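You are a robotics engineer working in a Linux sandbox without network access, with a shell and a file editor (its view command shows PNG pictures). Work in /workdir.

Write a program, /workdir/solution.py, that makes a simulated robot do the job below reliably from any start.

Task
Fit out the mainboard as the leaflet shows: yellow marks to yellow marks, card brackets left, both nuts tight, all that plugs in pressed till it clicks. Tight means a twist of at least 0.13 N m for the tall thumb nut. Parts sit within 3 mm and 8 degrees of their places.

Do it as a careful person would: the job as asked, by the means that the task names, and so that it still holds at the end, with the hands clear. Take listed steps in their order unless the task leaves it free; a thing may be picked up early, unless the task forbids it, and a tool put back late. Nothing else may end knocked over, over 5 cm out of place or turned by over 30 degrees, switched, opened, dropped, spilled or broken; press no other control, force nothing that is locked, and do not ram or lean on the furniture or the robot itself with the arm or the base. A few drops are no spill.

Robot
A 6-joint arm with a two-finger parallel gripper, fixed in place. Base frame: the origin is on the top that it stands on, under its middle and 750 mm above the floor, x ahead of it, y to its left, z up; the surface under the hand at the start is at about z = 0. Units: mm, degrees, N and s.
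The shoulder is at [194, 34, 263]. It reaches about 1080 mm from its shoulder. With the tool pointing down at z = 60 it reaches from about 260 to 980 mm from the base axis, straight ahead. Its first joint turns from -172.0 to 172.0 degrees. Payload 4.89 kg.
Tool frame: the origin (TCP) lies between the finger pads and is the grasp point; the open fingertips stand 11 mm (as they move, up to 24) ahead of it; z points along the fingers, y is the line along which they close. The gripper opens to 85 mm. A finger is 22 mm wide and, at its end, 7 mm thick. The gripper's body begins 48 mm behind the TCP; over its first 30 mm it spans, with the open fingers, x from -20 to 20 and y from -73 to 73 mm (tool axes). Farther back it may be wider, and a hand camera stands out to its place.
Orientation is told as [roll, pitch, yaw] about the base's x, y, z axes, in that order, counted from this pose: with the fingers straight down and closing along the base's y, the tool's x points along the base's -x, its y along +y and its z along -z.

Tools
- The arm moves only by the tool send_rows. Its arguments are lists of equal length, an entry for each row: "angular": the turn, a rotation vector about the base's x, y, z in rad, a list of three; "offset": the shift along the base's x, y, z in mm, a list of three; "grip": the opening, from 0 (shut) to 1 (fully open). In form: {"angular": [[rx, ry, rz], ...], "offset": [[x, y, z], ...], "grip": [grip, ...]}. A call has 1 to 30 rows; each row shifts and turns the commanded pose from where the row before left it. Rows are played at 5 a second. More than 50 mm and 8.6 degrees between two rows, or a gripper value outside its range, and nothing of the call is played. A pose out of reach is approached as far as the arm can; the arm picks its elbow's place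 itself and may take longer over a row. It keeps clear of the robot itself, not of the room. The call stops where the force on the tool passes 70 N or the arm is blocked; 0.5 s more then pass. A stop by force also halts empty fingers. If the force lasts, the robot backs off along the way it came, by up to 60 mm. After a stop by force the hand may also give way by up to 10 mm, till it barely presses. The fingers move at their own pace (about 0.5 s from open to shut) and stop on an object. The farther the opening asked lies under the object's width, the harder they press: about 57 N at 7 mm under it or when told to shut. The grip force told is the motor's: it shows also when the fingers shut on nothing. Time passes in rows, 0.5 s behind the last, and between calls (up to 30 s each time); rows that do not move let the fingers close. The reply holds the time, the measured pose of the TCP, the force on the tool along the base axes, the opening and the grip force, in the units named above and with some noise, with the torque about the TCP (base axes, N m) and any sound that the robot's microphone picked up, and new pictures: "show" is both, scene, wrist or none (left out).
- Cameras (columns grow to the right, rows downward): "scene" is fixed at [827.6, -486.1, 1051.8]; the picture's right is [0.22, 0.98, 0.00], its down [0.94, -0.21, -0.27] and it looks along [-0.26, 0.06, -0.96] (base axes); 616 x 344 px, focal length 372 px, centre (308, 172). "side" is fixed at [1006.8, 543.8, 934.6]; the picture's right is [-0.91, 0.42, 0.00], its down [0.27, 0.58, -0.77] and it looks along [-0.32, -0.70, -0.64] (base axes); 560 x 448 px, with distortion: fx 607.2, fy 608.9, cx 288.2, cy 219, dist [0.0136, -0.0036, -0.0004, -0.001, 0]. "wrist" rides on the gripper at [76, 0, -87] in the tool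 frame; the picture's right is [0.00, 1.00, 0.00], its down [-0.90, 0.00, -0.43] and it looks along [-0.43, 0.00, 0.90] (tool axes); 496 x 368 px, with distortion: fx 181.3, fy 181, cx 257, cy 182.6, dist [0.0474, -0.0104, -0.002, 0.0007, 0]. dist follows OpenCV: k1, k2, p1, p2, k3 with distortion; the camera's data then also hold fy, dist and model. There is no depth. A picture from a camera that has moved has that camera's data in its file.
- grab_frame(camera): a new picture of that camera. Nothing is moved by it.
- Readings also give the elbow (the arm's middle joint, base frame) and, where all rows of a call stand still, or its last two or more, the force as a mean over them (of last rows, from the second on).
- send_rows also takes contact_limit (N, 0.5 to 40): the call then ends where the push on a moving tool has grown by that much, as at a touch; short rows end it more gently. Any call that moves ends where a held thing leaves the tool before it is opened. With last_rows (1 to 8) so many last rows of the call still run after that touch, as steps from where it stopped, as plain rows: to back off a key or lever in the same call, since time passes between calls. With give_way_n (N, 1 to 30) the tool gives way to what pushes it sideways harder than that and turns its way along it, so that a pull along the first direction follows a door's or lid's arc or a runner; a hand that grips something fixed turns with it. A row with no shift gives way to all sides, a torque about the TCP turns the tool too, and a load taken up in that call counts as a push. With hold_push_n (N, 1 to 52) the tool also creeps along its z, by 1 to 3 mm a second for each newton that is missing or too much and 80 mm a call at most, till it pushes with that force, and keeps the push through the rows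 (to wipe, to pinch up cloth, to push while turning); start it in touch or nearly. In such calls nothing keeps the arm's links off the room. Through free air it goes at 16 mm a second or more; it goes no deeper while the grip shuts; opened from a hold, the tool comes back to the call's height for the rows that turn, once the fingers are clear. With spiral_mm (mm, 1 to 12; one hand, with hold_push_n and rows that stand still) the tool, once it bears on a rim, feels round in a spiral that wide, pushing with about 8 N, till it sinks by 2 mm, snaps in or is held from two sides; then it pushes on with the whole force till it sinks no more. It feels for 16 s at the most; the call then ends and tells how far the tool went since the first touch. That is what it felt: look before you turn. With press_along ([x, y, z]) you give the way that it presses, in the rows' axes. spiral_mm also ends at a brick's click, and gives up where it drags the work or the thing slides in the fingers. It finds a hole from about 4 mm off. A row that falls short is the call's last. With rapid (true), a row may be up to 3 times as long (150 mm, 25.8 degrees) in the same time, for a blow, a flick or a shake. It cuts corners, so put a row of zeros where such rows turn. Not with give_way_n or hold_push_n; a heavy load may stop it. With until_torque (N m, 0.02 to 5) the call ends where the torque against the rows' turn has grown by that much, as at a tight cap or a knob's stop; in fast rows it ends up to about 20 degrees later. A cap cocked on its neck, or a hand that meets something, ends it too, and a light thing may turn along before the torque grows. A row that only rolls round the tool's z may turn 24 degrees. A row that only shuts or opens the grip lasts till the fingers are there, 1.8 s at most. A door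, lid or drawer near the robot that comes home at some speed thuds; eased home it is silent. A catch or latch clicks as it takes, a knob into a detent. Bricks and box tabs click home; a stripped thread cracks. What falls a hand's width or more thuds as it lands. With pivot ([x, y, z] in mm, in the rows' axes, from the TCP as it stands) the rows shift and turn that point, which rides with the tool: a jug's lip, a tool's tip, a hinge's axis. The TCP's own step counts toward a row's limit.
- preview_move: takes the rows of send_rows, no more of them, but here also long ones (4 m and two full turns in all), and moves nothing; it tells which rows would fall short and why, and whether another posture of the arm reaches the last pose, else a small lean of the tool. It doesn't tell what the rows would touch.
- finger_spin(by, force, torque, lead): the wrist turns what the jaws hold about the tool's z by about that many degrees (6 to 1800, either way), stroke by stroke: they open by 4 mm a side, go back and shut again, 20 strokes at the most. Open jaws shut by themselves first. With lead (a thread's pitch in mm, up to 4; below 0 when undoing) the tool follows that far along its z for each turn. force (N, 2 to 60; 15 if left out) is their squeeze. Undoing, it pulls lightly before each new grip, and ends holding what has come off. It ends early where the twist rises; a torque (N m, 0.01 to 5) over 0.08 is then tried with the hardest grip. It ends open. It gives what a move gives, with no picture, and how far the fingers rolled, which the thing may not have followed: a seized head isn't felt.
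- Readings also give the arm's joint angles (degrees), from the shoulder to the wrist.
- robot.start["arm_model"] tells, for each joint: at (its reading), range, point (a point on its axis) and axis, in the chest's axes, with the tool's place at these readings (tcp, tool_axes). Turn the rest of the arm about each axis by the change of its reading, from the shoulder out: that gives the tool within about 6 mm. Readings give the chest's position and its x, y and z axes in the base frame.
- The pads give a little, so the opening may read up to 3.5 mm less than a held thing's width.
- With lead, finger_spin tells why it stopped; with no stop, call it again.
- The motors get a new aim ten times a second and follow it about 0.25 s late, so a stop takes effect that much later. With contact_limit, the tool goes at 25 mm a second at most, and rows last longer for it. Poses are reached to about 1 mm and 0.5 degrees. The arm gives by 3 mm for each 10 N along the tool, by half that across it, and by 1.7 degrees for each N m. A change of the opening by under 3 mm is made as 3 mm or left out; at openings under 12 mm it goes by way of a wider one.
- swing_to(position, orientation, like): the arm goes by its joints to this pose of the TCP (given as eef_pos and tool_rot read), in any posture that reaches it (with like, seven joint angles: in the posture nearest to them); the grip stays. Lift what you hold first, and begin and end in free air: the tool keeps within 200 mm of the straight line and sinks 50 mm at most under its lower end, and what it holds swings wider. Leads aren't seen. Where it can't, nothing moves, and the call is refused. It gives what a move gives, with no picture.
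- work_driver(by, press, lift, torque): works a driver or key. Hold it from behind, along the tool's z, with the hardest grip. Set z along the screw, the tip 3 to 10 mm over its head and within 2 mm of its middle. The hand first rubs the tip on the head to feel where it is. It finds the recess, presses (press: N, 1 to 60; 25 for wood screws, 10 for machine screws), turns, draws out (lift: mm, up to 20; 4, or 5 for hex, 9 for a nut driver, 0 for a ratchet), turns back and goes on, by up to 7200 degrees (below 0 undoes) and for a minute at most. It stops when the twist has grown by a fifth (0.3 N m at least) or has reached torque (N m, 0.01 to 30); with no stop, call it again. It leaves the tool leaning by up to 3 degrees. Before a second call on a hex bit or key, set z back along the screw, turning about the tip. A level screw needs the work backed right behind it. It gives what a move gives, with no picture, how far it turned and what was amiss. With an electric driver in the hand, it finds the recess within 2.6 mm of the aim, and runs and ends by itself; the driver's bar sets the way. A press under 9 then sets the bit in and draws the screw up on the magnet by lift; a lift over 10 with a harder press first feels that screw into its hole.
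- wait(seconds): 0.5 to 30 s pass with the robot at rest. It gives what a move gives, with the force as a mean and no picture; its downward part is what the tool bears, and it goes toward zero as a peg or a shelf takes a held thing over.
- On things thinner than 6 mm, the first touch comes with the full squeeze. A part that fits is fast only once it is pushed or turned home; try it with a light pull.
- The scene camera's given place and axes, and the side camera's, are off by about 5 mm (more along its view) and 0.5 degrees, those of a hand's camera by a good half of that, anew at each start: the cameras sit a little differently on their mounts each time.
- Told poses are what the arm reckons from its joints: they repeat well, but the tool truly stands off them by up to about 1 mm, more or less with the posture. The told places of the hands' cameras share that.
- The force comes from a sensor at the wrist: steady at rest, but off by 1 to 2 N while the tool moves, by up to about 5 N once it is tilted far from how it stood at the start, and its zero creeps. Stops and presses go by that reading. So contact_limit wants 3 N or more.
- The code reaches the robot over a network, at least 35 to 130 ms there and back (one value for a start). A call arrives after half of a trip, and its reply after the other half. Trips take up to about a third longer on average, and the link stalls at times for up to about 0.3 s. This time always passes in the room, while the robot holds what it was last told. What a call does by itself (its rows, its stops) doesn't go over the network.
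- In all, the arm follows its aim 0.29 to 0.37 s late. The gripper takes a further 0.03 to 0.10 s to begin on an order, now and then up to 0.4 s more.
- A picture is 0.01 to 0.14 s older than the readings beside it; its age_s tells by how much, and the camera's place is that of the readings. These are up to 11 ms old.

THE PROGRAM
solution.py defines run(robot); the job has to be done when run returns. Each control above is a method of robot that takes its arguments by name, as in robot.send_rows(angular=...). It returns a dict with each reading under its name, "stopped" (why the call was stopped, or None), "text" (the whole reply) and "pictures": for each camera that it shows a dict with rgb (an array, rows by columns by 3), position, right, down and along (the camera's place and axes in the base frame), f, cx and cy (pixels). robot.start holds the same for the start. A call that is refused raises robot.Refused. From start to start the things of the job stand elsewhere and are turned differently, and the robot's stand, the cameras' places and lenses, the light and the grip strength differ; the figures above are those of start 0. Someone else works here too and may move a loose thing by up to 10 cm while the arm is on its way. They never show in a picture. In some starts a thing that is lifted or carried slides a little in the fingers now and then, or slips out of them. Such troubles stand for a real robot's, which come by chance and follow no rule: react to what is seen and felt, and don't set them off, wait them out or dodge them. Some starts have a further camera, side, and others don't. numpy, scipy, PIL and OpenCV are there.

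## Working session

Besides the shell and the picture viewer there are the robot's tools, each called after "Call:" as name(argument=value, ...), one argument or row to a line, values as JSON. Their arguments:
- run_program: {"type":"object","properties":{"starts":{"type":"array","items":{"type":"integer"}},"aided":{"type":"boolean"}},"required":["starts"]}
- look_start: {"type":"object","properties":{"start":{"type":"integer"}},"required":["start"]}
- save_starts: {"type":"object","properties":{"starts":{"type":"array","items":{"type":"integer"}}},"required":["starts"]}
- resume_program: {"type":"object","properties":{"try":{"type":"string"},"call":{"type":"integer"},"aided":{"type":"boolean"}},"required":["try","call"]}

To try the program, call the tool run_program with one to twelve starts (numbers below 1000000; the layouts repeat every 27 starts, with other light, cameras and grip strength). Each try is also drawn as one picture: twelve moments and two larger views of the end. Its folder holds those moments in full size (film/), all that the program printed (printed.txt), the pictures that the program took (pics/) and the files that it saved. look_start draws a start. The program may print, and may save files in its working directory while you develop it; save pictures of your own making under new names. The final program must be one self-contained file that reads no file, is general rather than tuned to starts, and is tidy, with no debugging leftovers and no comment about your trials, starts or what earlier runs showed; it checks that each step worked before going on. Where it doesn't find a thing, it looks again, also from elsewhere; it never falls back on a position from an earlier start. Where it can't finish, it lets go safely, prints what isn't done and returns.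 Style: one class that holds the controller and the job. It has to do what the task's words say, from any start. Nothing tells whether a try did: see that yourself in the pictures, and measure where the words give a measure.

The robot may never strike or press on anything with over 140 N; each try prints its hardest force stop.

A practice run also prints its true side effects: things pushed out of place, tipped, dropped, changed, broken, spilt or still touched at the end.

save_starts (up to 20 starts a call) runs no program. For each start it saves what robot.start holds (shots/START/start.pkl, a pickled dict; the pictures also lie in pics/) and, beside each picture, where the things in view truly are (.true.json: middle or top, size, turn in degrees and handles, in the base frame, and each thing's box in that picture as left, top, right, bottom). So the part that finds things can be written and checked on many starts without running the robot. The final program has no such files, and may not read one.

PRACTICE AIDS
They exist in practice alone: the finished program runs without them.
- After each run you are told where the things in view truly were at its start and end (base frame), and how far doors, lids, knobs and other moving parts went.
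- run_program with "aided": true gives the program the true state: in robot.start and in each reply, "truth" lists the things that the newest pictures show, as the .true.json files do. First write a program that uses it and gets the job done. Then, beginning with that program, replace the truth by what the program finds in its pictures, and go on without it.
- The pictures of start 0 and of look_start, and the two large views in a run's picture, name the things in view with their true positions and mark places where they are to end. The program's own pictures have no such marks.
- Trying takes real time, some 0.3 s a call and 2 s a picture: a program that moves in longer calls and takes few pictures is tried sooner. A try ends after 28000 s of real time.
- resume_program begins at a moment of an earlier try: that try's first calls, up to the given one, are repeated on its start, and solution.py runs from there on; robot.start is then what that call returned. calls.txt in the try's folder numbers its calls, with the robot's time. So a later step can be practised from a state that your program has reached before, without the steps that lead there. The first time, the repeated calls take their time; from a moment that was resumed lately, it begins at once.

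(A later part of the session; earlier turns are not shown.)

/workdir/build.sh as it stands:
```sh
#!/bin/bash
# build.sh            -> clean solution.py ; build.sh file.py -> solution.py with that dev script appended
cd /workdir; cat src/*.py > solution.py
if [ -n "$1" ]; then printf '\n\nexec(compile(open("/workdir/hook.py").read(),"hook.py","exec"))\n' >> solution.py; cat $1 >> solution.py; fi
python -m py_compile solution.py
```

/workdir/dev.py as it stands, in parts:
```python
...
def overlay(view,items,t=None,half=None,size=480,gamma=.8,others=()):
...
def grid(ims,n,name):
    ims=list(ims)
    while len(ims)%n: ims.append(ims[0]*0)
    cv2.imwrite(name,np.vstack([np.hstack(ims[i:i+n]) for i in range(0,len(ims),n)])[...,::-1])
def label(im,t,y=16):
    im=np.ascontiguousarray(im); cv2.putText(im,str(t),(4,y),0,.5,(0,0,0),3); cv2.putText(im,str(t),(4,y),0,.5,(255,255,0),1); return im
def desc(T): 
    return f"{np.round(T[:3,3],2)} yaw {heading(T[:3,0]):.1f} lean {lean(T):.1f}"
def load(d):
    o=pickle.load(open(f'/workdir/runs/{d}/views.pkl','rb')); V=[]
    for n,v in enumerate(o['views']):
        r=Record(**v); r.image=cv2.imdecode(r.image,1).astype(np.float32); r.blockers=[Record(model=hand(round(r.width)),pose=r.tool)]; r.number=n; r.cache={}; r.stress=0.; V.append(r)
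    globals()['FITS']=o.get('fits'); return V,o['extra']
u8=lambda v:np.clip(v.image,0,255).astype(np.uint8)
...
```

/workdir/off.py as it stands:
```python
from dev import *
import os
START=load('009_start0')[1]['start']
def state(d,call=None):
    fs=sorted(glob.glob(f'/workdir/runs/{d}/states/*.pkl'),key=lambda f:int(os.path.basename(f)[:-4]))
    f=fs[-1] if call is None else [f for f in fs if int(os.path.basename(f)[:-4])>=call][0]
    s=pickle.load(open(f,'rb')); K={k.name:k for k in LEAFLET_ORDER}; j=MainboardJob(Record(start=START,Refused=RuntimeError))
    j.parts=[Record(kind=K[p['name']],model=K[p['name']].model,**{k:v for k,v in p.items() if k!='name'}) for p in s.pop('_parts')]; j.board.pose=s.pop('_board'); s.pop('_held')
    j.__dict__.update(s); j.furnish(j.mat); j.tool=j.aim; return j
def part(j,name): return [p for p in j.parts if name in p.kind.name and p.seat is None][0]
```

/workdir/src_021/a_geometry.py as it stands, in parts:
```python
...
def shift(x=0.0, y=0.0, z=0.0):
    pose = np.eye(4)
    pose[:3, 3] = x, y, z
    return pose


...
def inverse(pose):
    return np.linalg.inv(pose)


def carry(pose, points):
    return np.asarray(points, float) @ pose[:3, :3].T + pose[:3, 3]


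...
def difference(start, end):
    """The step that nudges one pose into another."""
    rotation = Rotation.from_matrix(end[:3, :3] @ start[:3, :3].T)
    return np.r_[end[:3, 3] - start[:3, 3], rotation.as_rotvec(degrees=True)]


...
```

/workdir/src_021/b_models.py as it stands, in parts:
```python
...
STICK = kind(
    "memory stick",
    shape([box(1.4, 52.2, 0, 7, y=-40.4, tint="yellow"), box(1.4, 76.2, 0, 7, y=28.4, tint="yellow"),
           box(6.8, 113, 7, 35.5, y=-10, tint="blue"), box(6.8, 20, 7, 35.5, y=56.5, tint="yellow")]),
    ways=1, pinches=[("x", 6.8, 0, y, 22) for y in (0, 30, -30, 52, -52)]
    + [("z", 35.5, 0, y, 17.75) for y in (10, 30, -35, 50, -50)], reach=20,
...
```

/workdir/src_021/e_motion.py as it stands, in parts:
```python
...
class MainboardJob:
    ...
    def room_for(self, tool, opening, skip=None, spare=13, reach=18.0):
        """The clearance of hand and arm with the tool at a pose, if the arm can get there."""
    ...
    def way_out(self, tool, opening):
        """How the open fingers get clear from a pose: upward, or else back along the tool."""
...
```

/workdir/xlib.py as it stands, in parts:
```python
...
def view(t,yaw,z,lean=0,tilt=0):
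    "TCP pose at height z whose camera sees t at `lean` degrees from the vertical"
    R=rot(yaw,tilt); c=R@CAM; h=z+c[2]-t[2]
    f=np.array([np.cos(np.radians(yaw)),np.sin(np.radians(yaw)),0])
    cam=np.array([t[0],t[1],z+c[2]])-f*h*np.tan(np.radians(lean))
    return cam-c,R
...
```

```bash
cd /workdir && ./build.sh && cat lg.py && python lg.py '022_start204' 'processor' 1 | cut -c1-230 | head -40
```

```text
"lg.py RUNGLOB PATTERN [level]: compact log of the sections whose title matches; level 0 key lines, 1 with fits, 2 all"
import sys,re,glob
lev=int(sys.argv[3]) if len(sys.argv)>3 else 1; lim=int(sys.argv[4]) if len(sys.argv)>4 else 10**6
def short(l):
    l=re.sub(r""",? ?'stopped in row \d+': .*$""",'',l.rstrip()); l=re.sub(r"'the tool went since the first touch': \[[^\]]*\],?",'',l)
    l=re.sub(r"""\{?,? ?"joints allow a turn[^\]]*\]\}?""",'',l); l=re.sub(r"\{?'mean force': \[[^\]]*\],?",'',l)
    l=re.sub(r"stopped in row (\d+): the force on the tool changed.*?got",r'TOUCH',l); l=re.sub(r"stopped in row \d+: it sank and bears.*?measured one",'SANK',l)
    l=re.sub(r"; the commanded pose.*?(measured one|tool got)",'',l); l=l.replace("'contact_limit'",'cl').replace("'hold_push_n'",'push').replace("'spiral_mm'",'sp').replace('-> None','').replace("'heard'",'HEARD')
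    l=re.sub(r' T \[[^\]]*\]','',l); l=re.sub(r'(\d\.\d)\d+(?=[ ,\]}])',r'\1',l) if 'score' not in l else re.sub(r'\[[^\]v]*,[^\]]*,[^\]]*,[^\]]*,[^\]]*,[^\]]*\]',lambda m:re.sub(r'(\d\.\d)\d+',r'\1',m.group(0)),l)
    l=re.sub(r'^\[(\d+) \d+s\]',r'\1',l); l=re.sub(r' +',' ',l).replace(', ',',').replace('[ ','[').replace(' ]',']').replace('score ','s').replace('merit ','m').replace('seen ','n').replace('search ','#')
    l=l.replace('{cl: 4} -> TOUCH','touch').replace('REL ','').replace('known True','K').replace('known False','').replace('TRUE-EST','TE').replace('-0.0','0').replace('-0. ','0 ').replace('0.0','0').replace('clicked','cl')
    return l.rstrip(' ,}')
for f in sorted(glob.glob(f'/workdir/runs/{sys.argv[1]}/log.txt')):
    on=sys.argv[2]=='start'; print('#####',f.split('/')[-2]); n=0
    for l in open(f):
        if '=====' in l: on=re.search(sys.argv[2],l.split('=====')[1]) is not None; n=0
        if not on: continue
        if lev<2 and (l.split('] ',1)[-1].startswith('clock') or re.search(r'\]\s+\{\} -> None',l) and 'heard' not in l or 'STATE' in l or '> insert' in l or re.search(r'fit \d+ board',l) or '< pick' in l or '> release' in l or '> let_go' in l or '> mount_part' in l or ("{'contact_limit': 6} -> None" in l)): continue
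        if lev<1 and re.search(r'\]\s+(search|fit) \d',l): continue
        n+=1
        if n<=lim: print(short(l)[:200])
##### 022_start204
42 ===== processor
44 > pick processor at [-328.5 -115.1 20.1] lean 0 tilt 48 w 37.5 area 8 room 4.4
45 #59 processor v [40] s0.76 n288 m0.78 e0.43 c0.75 [-0.5,1.4,-0.1,0,-0.2,0.1] lean 0.4
48 > set_down at [-176. 1.8 20.6] lean 105 w 37.7
50 inhand 60 processor v [41] s0.75 n290 [0,0,-3.5,0.3,-0.2,0.1] lean 104.5
52 {cl: 3.5} -> TOUCH [613.5,-519.6,29.2] F [0.4,0,1.3] w 37.7
54 > inspect processor at [-175.4 -0.7 18.1] lean 105 K
57 #61 processor v [42,43,44] s0.14 n703 m08 e03 c02 [2.7,3.0,-1.5,-2.7,-2.6,-0.2] lean 103.7
57 #62 processor v [42,43,44] s0.26 n1081 m0.20 e0.11 c05 [8.0,3.9,1.9,4.1,-1.3,120.2] lean 3.6
57 #63 processor v [42,43,44] s0.22 n808 m0.19 e09 c0.15 [5.0,4.9,-4.3,149.9,35.9,-54.4] lean 159.3
57 < inspect 00
57 SETBACK it did not stay where it was put
58 FLIPPED None
60 > find_again processor
66 #64 processor v [52,51,49] s0.32 n669 m0.20 e0.12 c04 [5.4,-3.7,-0.4,4.6,-1.0,2.1] lean 4.8
66 #65 processor v [50] s0.49 n277 m0.56 e0.29 c0.68 [1.5,-0.3,1.2,6.5,-6.2,-1.3] lean 9.0
66 #66 processor v [49,52,50] s0.49 n954 m0.28 e0.29 c0.11 [0.7,-2.0,2.8,-0.9,-1.7,120.6] lean 1.6
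66 #67 processor v [49,52,50] s0.34 n312 m0.29 e0.14 c0.19 [13.5,8.0,0.2,5.4,-1.8,-46.8] lean 5.6
66 #68 processor v [52,49,51] s0.52 n296 m0.49 e0.27 c0.35 [4.1,-2.4,-0.8,-20.9,4.4,-178.3] lean 13.7
66 #69 processor v [49,52,50] s0.43 n357 m0.40 e0.21 c0.31 [10.6,-4.1,31.1,118.7,-123.4,-12.3] lean 168.3
66 #70 processor v [52,49,51] s0.41 n191 m0.25 e0.17 c09 [-3.8,-13.9,8.3,8.7,-1.0,17.4] lean 8.8
66 #71 processor v [52,51,49] s0.25 n644 m0.17 e0.15 c02 [-3.3,-14.7,7.9,1.3,-2.7,8.1] lean 3.0
66 #72 processor v [49,52,50] s0.44 n296 m0.47 e0.21 c0.59 [12.2,-2.5,7.5,5.8,10.4,98.1] lean 10.5
66 > inspect processor at [-0.4 54.3 23.] lean 9
71 #73 processor v [53,54,55,56] s0.43 n1231 m0.41 e0.27 c0.25 [-1.3,0.8,-3.6,32.5,25.9,-173.8] lean 18.0
71 #74 processor v [53,54,55,56] s0.75 n840 m0.34 e0.52 c0.16 [-1.3,0.4,-1.8,-0.4,0,89.7] lean 0.4
71 #75 processor v [53,54,55,56] s0.50 n1031 m0.46 e0.30 c0.26 [-5.0,0.4,-5.5,33.8,0.1,176.4] lean 0.3
71 < inspect 0.4 lean 0 TE [73.8 -167.5 -14.4] tilt 180 yaw -59.0 (est 180)
71 > inspect processor at [-249.9 -91.2 1.3] lean 14
74 #76 processor v [58,59,60] s0.58 n96 m0.15 e0.21 c00 [2.2,1.9,-1.2,40.4,-6.2,175.2] lean 12.6
74 #77 processor v [58,59,60] s00 n0 m00 e00 c00 [-3.0,-9.0,-3.0,0,0,0] lean 0
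74 #78 processor v [58,59,60] s0.35 n270 m0.38 e0.18 c0.46 [5.1,-11.3,6.5,8.4,40.8,-1.6] lean 63.5
77 #79 processor v [61,62,63] s0.36 n320 m0.32 e0.18 c0.22 [-2.9,2.0,-2.0,-79.8,20.3,-40.8] lean 69.3
77 #80 processor v [61,62,63] s00 n0 m00 e00 c00 [-3.0,-9.0,-3.0,0,0,0] lean 0
77 #81 processor v [61,62,63] s0.61 n157 m0.57 e0.27 c0.53 [4.6,-2.6,2.0,-151.7,-4.9,91.1] lean 139.9
77 < inspect 00
77 #82 processor v [49,52,50] s0.61 n297 m0.56 e0.35 c0.34 [0,-1.3,-11.0,86.4,151.5,-4.6] lean 164.3
77 #83 processor v [49,52,50] s0.67 n480 m0.56 e0.19 c0.51 [7.7,1.9,33.4,81.3,17.9,102.3] lean 55.1
77 #84 processor v [52,49,51] s0.45 n581 m0.52 e0.26 c0.65 [-11.4,-12.2,27.9,-1.8,-147.6,1.6] lean 125.7
```

```bash
cd /workdir && cat sf.py && sed -n 12,60p dev.py && python sf.py v/a.png 3 022_start204:62,66,75
```

```text
"sf.py out cols run:fit[,fit..] ... : overlay of fits (magenta = fitted, red = start with suffix s, none with suffix n)"
from dev import *
import dev
ims=[]
for a in sys.argv[3:]:
    d,ks=a.split(':'); d=glob.glob(f'runs/{d}')[0][5:]; V,x=load(d); F=dev.FITS
    for k in ks.split(','):
        vi=0
        if '.' in k: k,vi=k.split('.'); vi=int(vi)
        mode=k[-1] if k[-1] in 'sn' else ''; f=F[int(k.rstrip('sn'))]; m=([q.model for q in LEAFLET_ORDER if q.name==f['kind']]+[BOARD])[0]; v=V[f['views'][vi]]
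        P=f['start'] if mode=='s' else f['pose']
        ims.append(label(overlay(v,[] if mode=='n' else [(m,P)],carry(f['start'] if mode else P,m.middle),m.radius*1.3+5,size=int(1280/int(sys.argv[2]))),f"{d[4:]} {k} {f['score']:.2f}"))
grid(ims,int(sys.argv[2]),f'v/{sys.argv[1]}.png')
        e=visible_edges(view,m,P,others)
        for q in project(view,carry(P,e[:,:3])):
            q=(q-uv)*s+size/2
            if np.abs(q).max()<5000: cv2.circle(im,(int(q[0]*8),int(q[1]*8)),10 if size>300 else 6,[(255,0,255),(255,0,0),(0,255,255)][k%3],-1,cv2.LINE_AA,3)
    return im
def grid(ims,n,name):
    ims=list(ims)
    while len(ims)%n: ims.append(ims[0]*0)
    cv2.imwrite(name,np.vstack([np.hstack(ims[i:i+n]) for i in range(0,len(ims),n)])[...,::-1])
def label(im,t,y=16):
    im=np.ascontiguousarray(im); cv2.putText(im,str(t),(4,y),0,.5,(0,0,0),3); cv2.putText(im,str(t),(4,y),0,.5,(255,255,0),1); return im
def desc(T): 
    return f"{np.round(T[:3,3],2)} yaw {heading(T[:3,0]):.1f} lean {lean(T):.1f}"
def load(d):
    o=pickle.load(open(f'/workdir/runs/{d}/views.pkl','rb')); V=[]
    for n,v in enumerate(o['views']):
        r=Record(**v); r.image=cv2.imdecode(r.image,1).astype(np.float32); r.blockers=[Record(model=hand(round(r.width)),pose=r.tool)]; r.number=n; r.cache={}; r.stress=0.; V.append(r)
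    globals()['FITS']=o.get('fits'); return V,o['extra']
u8=lambda v:np.clip(v.image,0,255).astype(np.uint8)
SURVEYS=['008_start1','008_start3','008_start10']+[f'009_start{s}' for s in (0,5,12,13,17,20,25,31,34,14)]
T=lambda m,p:Record(model=m,pose=p)

def ortho(v,P,x0,x1,y0,y1,z,res=.25,tick=10):
    g=np.stack(np.meshgrid(np.arange(x0,x1,res),np.arange(y1,y0,-res),[float(z)]),-1)[:,:,0]
    im=np.clip(sample(v.image,project(v,carry(P,g)),cv2.INTER_CUBIC),0,255); im=np.ascontiguousarray((255*(im/255)**.8).astype(np.uint8))
    for x in np.arange(np.ceil(x0/tick)*tick,x1,tick):
        c=int((x-x0)/res); cv2.line(im,(c,0),(c,6),(255,0,255)); cv2.putText(im,f'{x:.0f}',(c-10,18),0,.33,(255,0,255))
    for y in np.arange(np.ceil(y0/tick)*tick,y1,tick):
        c=int((y1-y)/res); cv2.line(im,(0,c),(6,c),(255,0,255)); cv2.putText(im,f'{y:.0f}',(8,c+4),0,.33,(255,0,255))
    return im
```

```bash
cd /workdir && rm -f v/v* ; ls v/*.png.png 2>/dev/null; python sf.py a 4 022_start204:62n,62n.1,62n.2,59n 2>&1 | tail -2; ls -la v/a.png
```

```text
-rw-r--r-- 1 agent agent 336120 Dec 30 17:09 v/a.png
```

View /workdir/v/a.png

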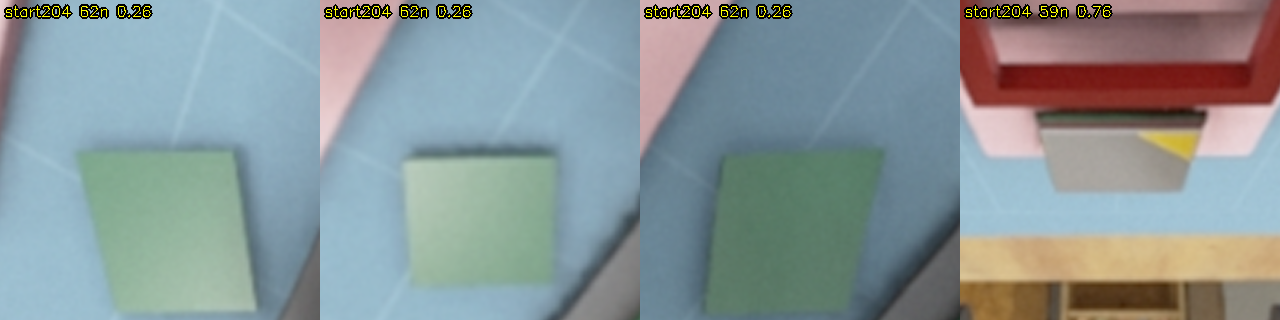

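```bash
cd /workdir && python lg.py '022_start20[46]' 'processor|cell' 0 | cut -c1-170 | grep -v "plan_for\|SETBACK there is no" | head -100
```

```text
##### 022_start204
42 ===== processor
44 > pick processor at [-328.5 -115.1 20.1] lean 0 tilt 48 w 37.5 area 8 room 4.4
48 > set_down at [-176. 1.8 20.6] lean 105 w 37.7
50 inhand 60 processor v [41] s0.75 n290 [0,0,-3.5,0.3,-0.2,0.1] lean 104.5
52 {cl: 3.5} -> TOUCH [613.5,-519.6,29.2] F [0.4,0,1.3] w 37.7
54 > inspect processor at [-175.4 -0.7 18.1] lean 105 K
57 < inspect 00
57 SETBACK it did not stay where it was put
58 FLIPPED None
60 > find_again processor
66 > inspect processor at [-0.4 54.3 23.] lean 9
71 < inspect 0.4 lean 0 TE [73.8 -167.5 -14.4] tilt 180 yaw -59.0 (est 180)
71 > inspect processor at [-249.9 -91.2 1.3] lean 14
77 < inspect 00
77 > inspect processor at [-259.8 -75.7 36.9] lean 126
80 < inspect 00
80 > inspect processor at [-166.3 -14.6 -2.] lean 164
83 < inspect 00
83 > shove processor
84 > shove processor
85 > shove processor
86 > shove processor
87 > shove processor
88 > shove processor
89 > shove processor
90 > shove processor
91 > shove processor
92 > shove processor
93 > shove processor
94 > shove processor
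95 SETBACK the processor could not be fitted: there is no way to get at it
487 ===== coin cell
489 > pick coin cell at [-208.1 -115.2 19.6] lean 0 tilt 54 w 20 area 17 room 3.8
493 > set_down at [194.5 -133.5 18.1] lean 105 w 19.7
495 inhand 199 coin cell v [215] s0.66 n61 [0,0,-3.1,1.3,-4.1,0] lean 100.4
497 {cl: 3.5} -> TOUCH [754.0,-152.6,28.2] F [0.7,1.0,2.5] w 19.2
499 > inspect coin cell at [195.6 -135. 10.1] lean 105 K
505 plus side up False
505 < inspect 0.7 lean 168
505 FLIPPED 168.1685890062174
507 > find_again coin cell
513 > inspect coin cell at [198.4 -143.5 0.1] lean 9
516 plus side up False
516 < inspect 0.7 lean 171
516 > shove coin cell
518 {cl: 5} [727.1,-179.1,30.2] F [0.6,1.4,0.8] w 0
519 {cl: 12} [735.1,-165.0,29.4] F [0,1.0,1.1] w 0
521 > inspect coin cell at [208.3 -148.3 -0.6] lean 171
524 plus side up False
524 < inspect 0.7 lean 170
524 > shove coin cell
525 > shove coin cell
526 > shove coin cell
527 > shove coin cell
528 > shove coin cell
529 > shove coin cell
530 > shove coin cell
531 > shove coin cell
532 > shove coin cell
533 > shove coin cell
534 > shove coin cell
535 SETBACK the coin cell could not be fitted: there is no way to get at it
##### 022_start206
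48 ===== processor
50 > pick processor at [-328.9 -115.1 19.8] lean 0 tilt 48 w 37.5 area 8 room 3.9
54 > set_down at [195. -132.9 20.6] lean 105 w 37.6
56 inhand 81 processor v [47] s0.71 n282 [0,0,-2.9,0,0,0] lean 105.0
58 {cl: 3.5} -> TOUCH [651.3,-253.4,29.2] F [-0.2,3.2,3.4] w 37.6
60 > inspect processor at [195.8 -134.5 18.] lean 105 K
66 < inspect 00
66 SETBACK it did not stay where it was put
67 FLIPPED None
69 > find_again processor
75 > inspect processor at [-34.7 -198.2 34.9] lean 1
78 < inspect 00
78 > inspect processor at [69.5 -173.4 20.6] lean 11
84 < inspect 00
99 > inspect processor at [1.3 56. 19.2] lean 3
104 < inspect 00
104 > inspect processor at [196. -148.3 6.8] lean 165
110 < inspect 00
110 > inspect processor at [197.6 -151.6 3.2] lean 137
113 < inspect 00
113 > inspect processor at [-79.3 -181.4 13.7] lean 107
119 < inspect 0.7 lean 67 TE [-44.7 270.3 -7.1] tilt 165 yaw -90 (est -81)
119 > shove processor
121 {cl: 5} [667.6,-492.5,60.7] F [-0.4,-1.1,-1.9] w 0
122 {cl: 12} [670.8,-508.5,60.5] F [-0.3,-0.5,-2.3] w 0
124 > inspect processor at [-85.3 -195.5 14.7] lean 67
127 < inspect 0.6 lean 68 TE [-45.7 276.9 -7.1] tilt 165 yaw -90 (est 99)
127 > pick processor at [-80.8 -194. 14.9] lean 68 tilt 27 ROUGH w 1.6 area 2 room 0.5
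130 SETBACK the grip has the wrong width
132 > find_again processor
138 > inspect processor at [-75.9 -181.8 14.2] lean 104
141 < inspect 00
156 > inspect processor at [-0.4 56.3 19.] lean 5
161 < inspect 0.4 lean 5 TE [203.9 196. -8.3] tilt 165 yaw -90 (est -0)
161 > inspect processor at [195.9 -148. 6.7] lean 164
164 < inspect 00
```

```bash
cd /workdir && python lg.py '022_start204' 'sound|network' 0 | cut -c1-170 | grep -v "plan_for" | head -70
```

```text
##### 022_start204
709 ===== sound card
711 > pick sound card at [-313.6 43.6 45.6] lean 1 tilt 1 w 8.7 area 506 room 25.0
715 {} -> stopped in row 3: the held thing left the tool [548.7,-677.9,112.4] F [1.0,1.3,-0.3] w 0
715 SETBACK stopped in row 3: the held thing left the tool
717 > find_again sound card
723 > inspect sound card at [-299. 83.9 17.4] lean 89
729 < inspect 0.6 lean 90 TE [0.4 -1.3 1.9] tilt 90 yaw 89.0 (est 89)
729 > pick sound card at [-314.3 88.3 23.2] lean 90 tilt 6 w 64.0 area 30 room 1.2
733 > set_down at [358.8 -97. 71.9] lean 90 w 64.1
735 inhand 261 sound card v [311] s0.64 n351 [0.3,0.1,-0.9,-1.0,0,0.1] lean 90.2
737 {cl: 3.5} -> TOUCH [726.4,-13.8,71.5] F [-1.9,0.8,1.5] w 64.1
739 > inspect sound card at [355.1 -135.3 63.] lean 90 K
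740 {} [812.0,-74.8,154.2] F [0.3,0.7,0.2] w 84.7 ,HEARD: 'thud,thud,thud'
742 < inspect 00
742 SETBACK it did not stay where it was put
743 > find_again sound card
764 > inspect processor at [-167.9 -16. 4.4] lean 1
770 < inspect 00
770 > inspect processor at [-295.2 128.4 21.8] lean 88
773 < inspect 00
773 > inspect processor at [-167.2 -15.1 -1.6] lean 166
776 < inspect 00
776 SETBACK it was not found
777 SETBACK the sound card could not be fitted: it was not found
778 ===== network card
780 > pick network card at [-334.2 -12.7 46.] lean 3 tilt 3 w 8.7 area 506 room 53.5
786 FORCED DROP network card [-257. -43. 79.]
787 SETBACK the held thing left the tool
789 > find_again network card
795 > inspect network card at [-312.4 -70.1 15.5] lean 77
```

```bash
cd /workdir && python lg.py '022_start204' 'sound' 2 | cut -c1-200 | sed -n 18,40p; cat > sh.py <<'E'
"sh.py run view..: raw views"
from dev import *
V,x=load(sys.argv[1]); ns=[int(a) for a in sys.argv[2:]]
grid([label(u8(V[n]),f"{n} call {V[n].call}") for n in ns],3 if len(ns)>4 else len(ns) if len(ns)<4 else 2,'v/a.png')
for n in ns: print(n,V[n].call,desc(inverse(V[n].mat)@V[n].tool),V[n].width)
E
python sh.py 022_start204 310 311 312 313 314 317
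```

```text
719 {} [611.0,-411.8,175.3] F [0.1,1.3,-0.2] w 85.2
720 {} [658.0,-605.6,133.5] F [0.1,1.3,-0.3] w 85.2
721 {} [541.4,-604.1,133.6] F [0.7,1.0,-0.1] w 85.2
722 {} [539.8,-732.6,133.2] F [0.5,2.0,-0.4] w 85.2
723 {} [661.5,-609.9,133.6] F [0.2,1.1,0.1] w 85.2
723 #251 sound card v [300,303,302] s0.23 n1402 m0.19 e07 c0.15 [-1.5,-2.2,-0.4,0,0.4,-0.7] lean 0.5
723 #252 sound card v [300] s0.38 n324 m0.15 e0.13 c00 [-1.1,-1.9,0.8,2.6,-0.4,0.8] lean 2.7
723 #253 sound card v [301,302,303] s0.40 n1219 m0.42 e0.24 c0.40 [-8.4,-11.4,-20.5,70.2,67.4,69.3] lean 89.5
723 #254 sound card v [302,301] s0.38 n902 m0.40 e0.22 c0.39 [-3.6,21.9,-20.8,65.5,-70.9,-69.2] lean 88.8
723 #255 sound card v [300,301] s0.30 n923 m0.15 e0.13 c00 [-8.5,20.5,-16.6,52.6,47.8,73.1] lean 65.6
723 > inspect sound card at [-299. 83.9 17.4] lean 89
724 {} [481.9,-548.7,108.2] F [0.9,1.2,-0.8] w 85.2
725 {} [502.2,-666.8,107.8] F [1.2,0.7,-0.5] w 85.2
726 {} [615.5,-627.1,108.4] F [0.6,0.5,-0.4] w 85.2
726 #256 sound card v [304,305,306] s0.42 n1311 m0.44 e0.23 c0.46 [-4.2,-0.3,5.8,-4.0,-178.9,-1.7] lean 89.5
726 #257 sound card v [304,305,306] s0.42 n1350 m0.43 e0.21 c0.45 [-4.3,-10,-29.3,69.3,-67.6,-71.9] lean 88.5
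726 #258 sound card v [304,305,306] s0.69 n1155 m0.68 e0.39 c0.55 [-4.6,-16.0,5.8,-1.0,-111.7,-1.0] lean 89.8
727 {} [477.3,-564.4,114.6] F [0.6,1.2,-0.1] w 85.2
728 {} [498.0,-683.0,114.4] F [0.6,0.8,0.7] w 85.2
729 {} [611.3,-643.2,114.3] F [0.7,1.4,0.1] w 85.2
729 #259 sound card v [307,308,309] s0.66 n1331 m0.65 e0.38 c0.54 [0.1,0.7,-0.1,-0.4,0.2,-0.2] lean 89.6
729 < inspect 0.6 lean 90 TE [0.4 -1.3 1.9] tilt 90 yaw 89.0 (est 89)
729 < plan_for cpu 2222
310 730 [-316.75   82.26   71.5 ] yaw 178.9 lean 174.1 85.2
311 735 [ 341.54 -129.28   84.76] yaw -1.5 lean 96.2 64.1
312 740 [ 281.17 -214.98  149.27] yaw 1.4 lean 179.8 84.7
313 741 [ 367.92 -127.44  149.16] yaw 31.1 lean 179.9 84.7
314 742 [ 249.52 -107.84  149.25] yaw 31.1 lean 179.9 84.7
317 746 [ 419.91 -241.97  129.28] yaw 89.9 lean 179.9 84.7
```

View /workdir/v/a.png

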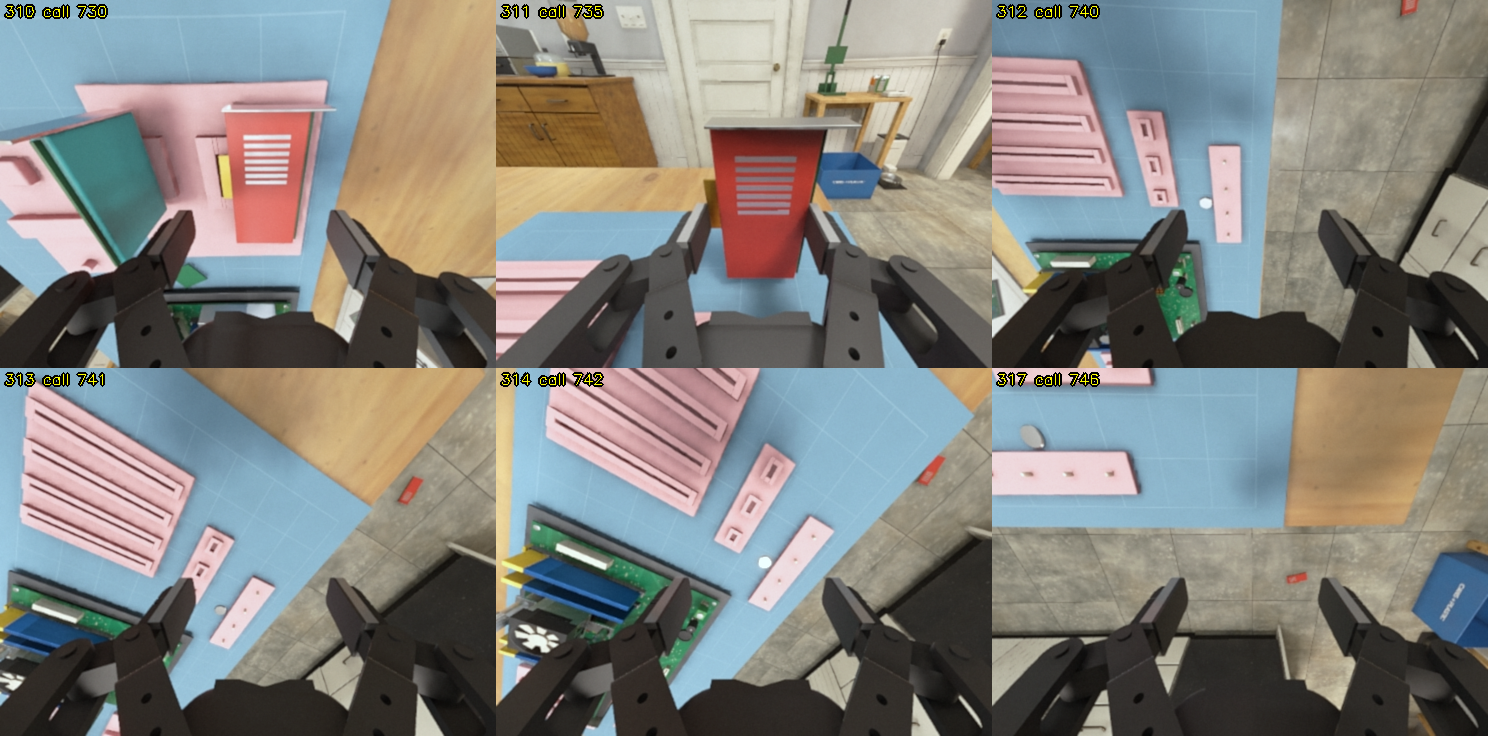

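```bash
cd /workdir && cat > t36.py <<'E'
import dev
from off import *
j=state('022_start204',700); V,x=load('022_start204'); F=dev.FITS
p=part(j,'sound'); f=F[261]; v=V[311]
dz=71.5-v.tool[2,3]; T=shift(z=dz)@v.tool; p.pose=shift(z=dz)@f['pose']
w=j.way_out(T,72); print('way',difference(T,w.end).round(1),w.room)
for h in range(0,120,10): print(h,[round(j.room_for(shift(z=h)@w.end,o,spare=4,reach=6),1) for o in (72,85)],end='; ')
E
OMP_NUM_THREADS=1 python t36.py | sed 's/np.float64//g'; echo; python lg.py '022_start205' 'memory' 0 | cut -c1-150 | grep -v "plan_for\|line_up\|{push\|^[0-9]* touch" | awk '/=====/{n++} n==3' | head -90
```

```text
way [ 0.1 -0.  35.   0.   0.   0. ] 3.708808448438166
0 [(3.8), (11.2)]; 10 [(3.4), (3.3)]; 20 [(-1.3), (-1.8)]; 30 [(-1.3), (-1.8)]; 40 [(2.8), (3.2)]; 50 [(13.6), (13.5)]; 60 [(23.5), (23.5)]; 70 [(33.4), (33.4)]; 80 [(43.4), (43.3)]; 90 [(53.3), (53.3)]; 100 [(63.2), (63.3)]; 110 [(73.2), (73.2)]; 
397 ===== memory stick
399 > pick memory stick at [318.7 44.9 25.5] lean 0 tilt 0 w 6.8 area 341 room 33.5
405 FORCED DROP memory stick [59. 47. 61.]
406 SETBACK the held thing left the tool
408 > find_again memory stick
410 > inspect memory stick at [80.5 47.3 26.8] lean 112
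415 < inspect 0.8 lean 110 TE [0.8 -1. 0.4] tilt 109 yaw -90 (est -90)
415 > shove memory stick
417 {cl: 5} [629.8,-318.9,54.0] F [-0.4,0,-0.5] w 0 ,'stops so far': '1,the hardest at 70 N'
418 {cl: 12} -> TOUCH [621.7,-318.6,54.2] F [0.8,-0.1,-0.8] w 0 ,'stops so far': '1,the hardest at 70 N'
420 > inspect memory stick at [80.6 50.3 26.8] lean 110
425 < inspect 0.8 lean 112 TE [1. -1.2 0.1] tilt 113 yaw -90 (est -91)
425 > shove memory stick
427 {cl: 5} [626.2,-327.7,53.1] F [-0.7,0.2,0.3] w 0 ,'stops so far': '1,the hardest at 70 N'
428 {cl: 12} -> TOUCH [616.5,-327.9,53.3] F [0.9,0.5,-0.3] w 0 ,'stops so far': '1,the hardest at 70 N'
430 > inspect memory stick at [80.2 56.1 27.] lean 112
435 < inspect 0.8 lean 113 TE [1. -1. 0.3] tilt 113 yaw -90 (est -91)
435 > find_again memory stick
437 > inspect memory stick at [80.5 51.4 26.7] lean 114
442 < inspect 0.8 lean 112 TE [1.1 -1.2 0.3] tilt 113 yaw -90 (est -90)
442 > shove memory stick
444 {cl: 5} [561.6,-329.4,63.6] F [-1.1,0.1,-0.2] w 0 ,'stops so far': '1,the hardest at 70 N'
445 {cl: 12} [530.6,-311.2,63.8] F [-0.1,-0.3,-0.7] w 0 ,'stops so far': '1,the hardest at 70 N'
447 > inspect memory stick at [96.1 78.2 26.8] lean 112
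457 < inspect 0.8 lean 108 TE [0.8 -1.1 0.6] tilt 107 yaw -90 (est -90)
457 > find_again memory stick
459 > inspect memory stick at [80.3 51.4 26.3] lean 108
464 < inspect 0.8 lean 108 TE [0.9 -1. 0.4] tilt 107 yaw -90 (est -90)
464 > shove memory stick
466 {cl: 5} [560.5,-328.5,62.5] F [-0.4,0.3,-0.1] w 0 ,'stops so far': '1,the hardest at 70 N'
467 {cl: 12} [528.3,-310.7,62.3] F [-0.3,0.3,-0.7] w 0 ,'stops so far': '1,the hardest at 70 N'
469 > inspect memory stick at [95.6 79.2 26.4] lean 108
479 < inspect 0.8 lean 106 TE [1.1 -0.9 0.5] tilt 105 yaw -90 (est -90)
479 > find_again memory stick
481 > inspect memory stick at [80.1 51.4 26.9] lean 107
486 < inspect 0.8 lean 106 TE [1.1 -0.9 0.4] tilt 105 yaw -90 (est -90)
486 > shove memory stick
488 {cl: 5} [563.2,-330.1,62.5] F [-0.9,-0.5,-0.2] w 0 ,'stops so far': '1,the hardest at 70 N'
489 {cl: 12} [531.8,-312.8,62.6] F [-0.4,-0.4,-0.1] w 0 ,'stops so far': '1,the hardest at 70 N'
491 > inspect memory stick at [94.9 78.6 26.6] lean 106
501 < inspect 0.8 lean 110 TE [0.8 -1.1 0.6] tilt 109 yaw -90 (est -90)
501 > find_again memory stick
503 > inspect memory stick at [80.1 51.2 27.1] lean 111
508 < inspect 0.8 lean 110 TE [0.8 -1.1 0.3] tilt 109 yaw -90 (est -90)
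508 > shove memory stick
510 {cl: 5} [545.0,-287.7,60.8] F [-1.0,-0.2,0.2] w 0 ,'stops so far': '1,the hardest at 70 N'
511 {cl: 12} -> TOUCH [544.2,-291.9,60.3] F [-1.0,1.1,0.2] w 0 ,'stops so far': '1,the hardest at 70 N'
513 > inspect memory stick at [81.2 52. 26.1] lean 110
518 < inspect 0.8 lean 110 TE [0.5 -1. 0.6] tilt 110 yaw -90 (est -89)
518 > find_again memory stick
520 > inspect memory stick at [80.6 51.1 26.2] lean 112
525 < inspect 0.8 lean 110 TE [0.6 -1. 0.3] tilt 110 yaw -90 (est -90)
525 > shove memory stick
527 {cl: 5} [540.1,-331.9,63.1] F [-0.8,-0.1,-0.3] w 0 ,'stops so far': '1,the hardest at 70 N'
528 {cl: 12} [571.4,-313.5,63.5] F [-1.3,-0.1,1.1] w 0 ,'stops so far': '1,the hardest at 70 N'
530 > inspect memory stick at [96.2 24. 27.1] lean 110
540 < inspect 0.8 lean 108 TE [0.3 -0.9 0.2] tilt 107 yaw -90 (est -90)
540 > find_again memory stick
542 > inspect memory stick at [80.3 50. 26.5] lean 109
547 < inspect 0.8 lean 107 TE [0.4 -1. 0.6] tilt 107 yaw -90 (est -90)
547 > inspect memory stick at [63.3 46.7 33.1] lean 4
557 < inspect 0.8 lean 107 TE [0.4 -1. 0.6] tilt 107 yaw -90 (est -90)
557 > inspect memory stick at [80.3 49.9 26.6] lean 108
562 < inspect 0.8 lean 107 TE [0.4 -1. 0.6] tilt 107 yaw -90 (est -90)
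562 > shove memory stick
564 {cl: 5} [545.1,-279.4,62.5] F [-0.6,-0.6,-0.6] w 0 ,'stops so far': '1,the hardest at 70 N'
565 {cl: 12} -> TOUCH [545.7,-309.3,63.1] F [-0.8,-0.8,-1.2] w 0 ,'stops so far': '1,the hardest at 70 N'
567 > inspect memory stick at [55.4 49.2 26.9] lean 107
577 < inspect 0.8 lean 109 TE [0.3 -0.9 0.6] tilt 108 yaw -90 (est -90)
577 > find_again memory stick
579 > inspect memory stick at [80.1 49.6 26.9] lean 110
584 < inspect 0.8 lean 109 TE [0.3 -1.1 0.6] tilt 108 yaw -90 (est -90)
584 > inspect memory stick at [62.4 46.7 35.1] lean 4
594 < inspect 0.8 lean 109 TE [0.3 -1. 0.6] tilt 108 yaw -90 (est -90)
594 > inspect memory stick at [80.1 49.6 26.9] lean 111
599 < inspect 0.8 lean 109 TE [0.4 -1.1 0.6] tilt 108 yaw -90 (est -90)
599 > shove memory stick
601 {cl: 5} [473.0,-319.5,59.6] F [0.2,0.2,-0.1] w 0 ,'stops so far': '1,the hardest at 70 N'
602 {cl: 12} [488.6,-319.7,59.1] F [0,-0.6,-0.9] w 0 ,'stops so far': '1,the hardest at 70 N'
604 > inspect memory stick at [80.1 39.1 25.9] lean 109
609 < inspect 0.7 lean 106 TE [0.3 -0.9 -0.4] tilt 110 yaw -90 (est -92)
609 > shove memory stick
611 {cl: 5} [553.9,-331.7,63.7] F [-0.4,-0.4,0] w 0 ,'stops so far': '1,the hardest at 70 N'
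612 {cl: 12} [585.2,-314.0,64.1] F [-0.8,-0.2,-0.1] w 0 ,'stops so far': '1,the hardest at 70 N'
614 > inspect memory stick at [95.4 9.7 27.7] lean 106
624 < inspect 0.8 lean 107 TE [1. -0.9 0.4] tilt 106 yaw -90 (est -90)
624 > find_again memory stick
626 > inspect memory stick at [80.3 36.3 26.3] lean 107
631 < inspect 0.8 lean 107 TE [0.9 -1. 0.7] tilt 106 yaw -90 (est -90)
631 > shove memory stick
```

```bash
cd /workdir && python - <<'E'
from dev import *
V,x=load('022_start205')
ns=[v.number for v in V if 411<=v.call<=415][:3]
import dev
f=[f for f in dev.FITS if f['views'][:1]==ns[:1]][0]
grid([overlay(V[n],[],carry(f['pose'],STICK.model.middle),95,size=480) for n in ns],3,'v/a.png'); print(ns)
E
python lg.py '022_start205' 'memory' 0 | cut -c1-150 | grep -v "plan_for\|line_up\|{push\|^[0-9]* touch" | awk '/=====/{n++} n==4' | grep -v "^[0-9]* {" | head -30; grep -n -m2 "hardest at 70" runs/022_start20[56]/log.txt | cut -c1-420
```

```text
[173, 174, 175]
642 ===== memory stick
644 > pick memory stick at [356.8 45. 25.5] lean 0 tilt 0 w 6.8 area 341 room 33.5
650 FORCED DROP memory stick [266. 45. 61.]
651 SETBACK the held thing left the tool
653 > find_again memory stick
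659 > inspect memory stick at [329.2 44.6 25.8] lean 3
662 < inspect 0.8 lean 1 TE [0.7 -0.4 -0.1] tilt 0 yaw 90 (est 90)
662 > pick memory stick at [328.7 44.1 26.1] lean 1 tilt 1 w 6.8 area 341 room 34.0
667 inhand 293 memory stick v [362] s0.64 n80 [0,0.1,0,0,0.4,0] lean 0.6
674 < make_sure HOME TE [1.1 -0.1 -0.5] tilt 1 yaw 90 (est 90)
runs/022_start205/log.txt:596:[266 1012s]     {} -> stopped in row 8: the force on the tool passed its limit at 70 N (the readings are from after the stop); the commanded pose is now the measured one REL [18.46 67.   69.58] [-0.2  0.1 -7.8] F [-0.5, 0.1, -0.8] T [-0.01, -0.04, 0.01] w 0.0 {"joints allow a turn about the tool's z of": [210.0, -130.0], 'stops so far': '1, the hardest at 70 N', 'stopped in row 8': 'the 
runs/022_start205/log.txt:598:[267 1013s]     {} -> None REL [18.66 66.2  69.38] [-0.2  0.1 -7.8] F [-0.1, 0.5, -0.6] T [-0.08, -0.01, 0.02] w 14.8 {'mean force': [-0.15, 0.18, -0.73], "joints allow a turn about the tool's z of": [210.0, -130.0], 'stops so far': '1, the hardest at 70 N'}
runs/022_start206/log.txt:1191:[498 2608s]     {} -> stopped in row 1: the force on the tool passed its limit at 70 N (the readings are from after the stop); the commanded pose is now the measured one [444.3, -296.6, 41.7] F [-1.8, 0.9, -0.1] T [-0.1, -0.22, 0.08] w 0.0 {'mean force': [-3.11, 2.86, 6.08], "joints allow a turn about the tool's z of": [40.0, -300.0], 'stops so far': '1, the hardest at 70 N', 'stopped i
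runs/022_start206/log.txt:1194:[499 2609s]     {} -> None REL [  0.16 242.61 -14.71] [63.3 -0.2 -0.1] F [-2.3, 0.0, 1.7] T [-0.04, -0.26, 0.08] w 36.9 {'mean force': [-2.32, 0.19, 1.42], "joints allow a turn about the tool's z of": [40.0, -300.0], 'stops so far': '1, the hardest at 70 N'}
```

View /workdir/v/a.png

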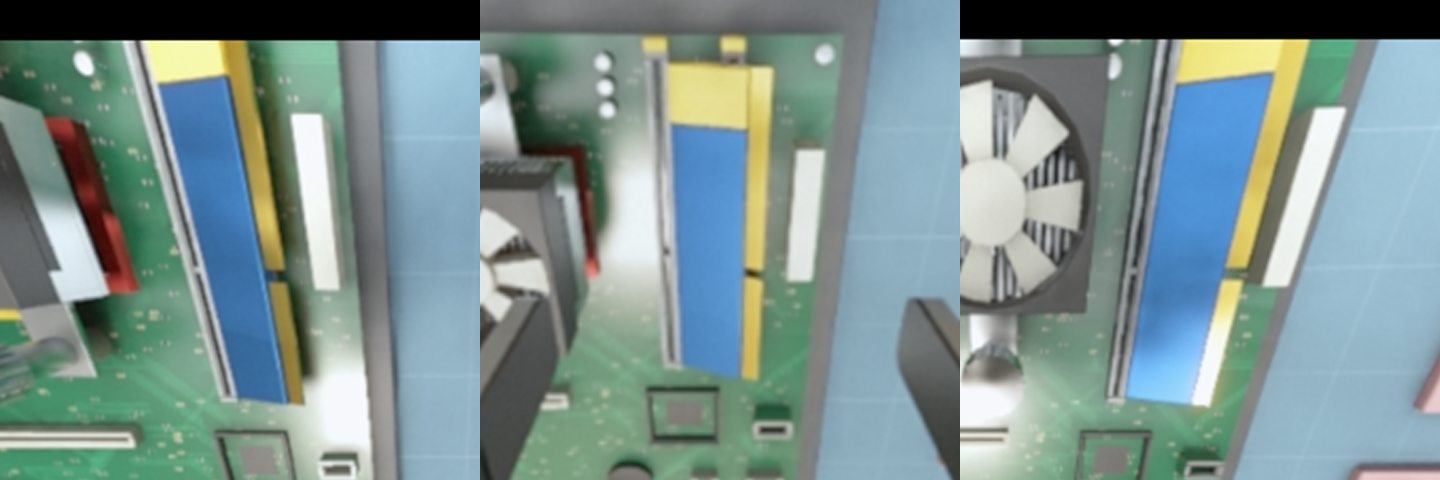

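```bash
cd /workdir && sed -n 588,597p runs/022_start205/log.txt | cut -c1-260; echo; sed -n 1178,1193p runs/022_start206/log.txt | cut -c1-230 | sed 's/{"joints.*//; s/{.mean force.*//'
```

```text
[262 1006s]     {} -> None REL [-0.63 -0.09 18.98] [ 0.1 -0.  -0.1] F [-0.3, 0.4, -0.6] T [-0.06, -0.04, 0.02] w 15.9 {"joints allow a turn about the tool's z of": [230.0, -120.0]}
[263 1007s]     {} -> None REL [-0.73  0.11 18.98] [ 0.1 -0.  -0.1] F [-0.3, 0.9, 0.1] T [0.02, -0.02, 0.01] w 6.7 {'mean force': [-0.58, 0.65, -0.07], "joints allow a turn about the tool's z of": [230.0, -120.0]}
[263 1007s] FORCED DROP memory stick [-57.  49.  54.]
[264 1008s]     {} -> None REL [-0.73  0.11 18.98] [ 0.1 -0.  -0.1] F [-0.7, 1.2, 0.2] T [-0.03, -0.08, 0.03] w 6.7 {'mean force': [-0.52, 0.88, -0.02], "joints allow a turn about the tool's z of": [230.0, -120.0]}
[264 1008s] SETBACK the held thing left the tool
[264 1008s] > let_go held memory stick w 6.7
[265 1010s]     {} -> None REL [-0.64 -0.16 39.28] [-0.  -0.  -0.1] F [-1.0, -0.2, -1.1] T [0.03, -0.13, 0.0] w 6.7 {"joints allow a turn about the tool's z of": [230.0, -120.0]}
[265 1010s] > set_down at [180. -15.   0.] lean 0 w 6.7
[266 1012s]     {} -> stopped in row 8: the force on the tool passed its limit at 70 N (the readings are from after the stop); the commanded pose is now the measured one REL [18.46 67.   69.58] [-0.2  0.1 -7.8] F [-0.5, 0.1, -0.8] T [-0.01, -0.04, 0.01] w 0.0 
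[266 1012s] SETBACK stopped in row 8: the force on the tool passed its limit at 70 N (the readings are from after the stop); the commanded pose is now the measured one

[492 2545s]      search 396 memory stick v [309, 310] score 0.57 seen 522 merit 0.16 e0.20 c0.01 [-0.35, -1.62, -2.53, 6.48, -0.72, -0.08] lean 6.5
[492 2545s]      search 397 memory stick v [309, 310] score 0.72 seen 747 merit 0.78 e0.42 c0.85 [-20.8, 0.38, -25.64, 49.25, -48.82, 79.52] lean 63.1
[492 2545s] > inspect memory stick at [143.3  48.5   8.8] lean 63 known False
[493 2577s]     {} -> None [522.8, -229.5, 97.8] F [-0.5, -0.6, -0.7] T [0.14, -0.09, -0.06] w 85.2 
[494 2579s]     {} -> None [433.0, -305.7, 97.6] F [-0.5, 0.3, -0.5] T [0.02, -0.06, -0.04] w 85.2 
[495 2581s]     {} -> None [523.0, -381.6, 97.6] F [-1.4, -0.3, -1.0] T [0.09, -0.19, -0.06] w 85.2 
[495 2581s]      search 398 memory stick v [311, 312, 313] score 0.77 seen 1277 merit 0.82 e0.45 c0.84 [-0.17, -0.08, 0.49, 0.13, -0.29, 0.11] lean 63.2
[495 2581s] < inspect 0.82 lean 63 TRUE-EST [ 1.  -0.   0.4] tilt 62 yaw 90.0 (est 90)
[495 2581s] < plan_for cpu 1838
[495 2581s] > pick memory stick at [143.2  48.6   9.3] lean 63 tilt 27 ROUGH w 28.5 area 44 room 1.4
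[496 2604s]     {} -> None [444.8, -280.0, 74.2] F [-1.9, 0.3, -0.8] T [-0.06, -0.24, 0.08] w 58.4 
[496 2604s]      search 399 memory stick v [314] score 0.83 seen 417 merit 0.86 e0.53 c0.72 [-0.22, 0.81, 0.1, 0.01, -0.06, 0.08] lean 63.2
[497 2607s]     {'contact_limit': 6} -> None [444.3, -297.1, 38.9] F [-2.2, 0.8, -1.2] T [-0.17, -0.28, 0.09] w 36.4 
[498 2608s]     {} -> stopped in row 1: the force on the tool passed its limit at 70 N (the readings are from after the stop); the commanded pose is now the measured one [444.3, -296.6, 41.7] F [-1.8, 0.9, -0.1] T [-0.1, -0.22, 0.
[498 2608s] SETBACK the grip has the wrong width
[498 2608s] > let_go held memory stick w 0.0
```

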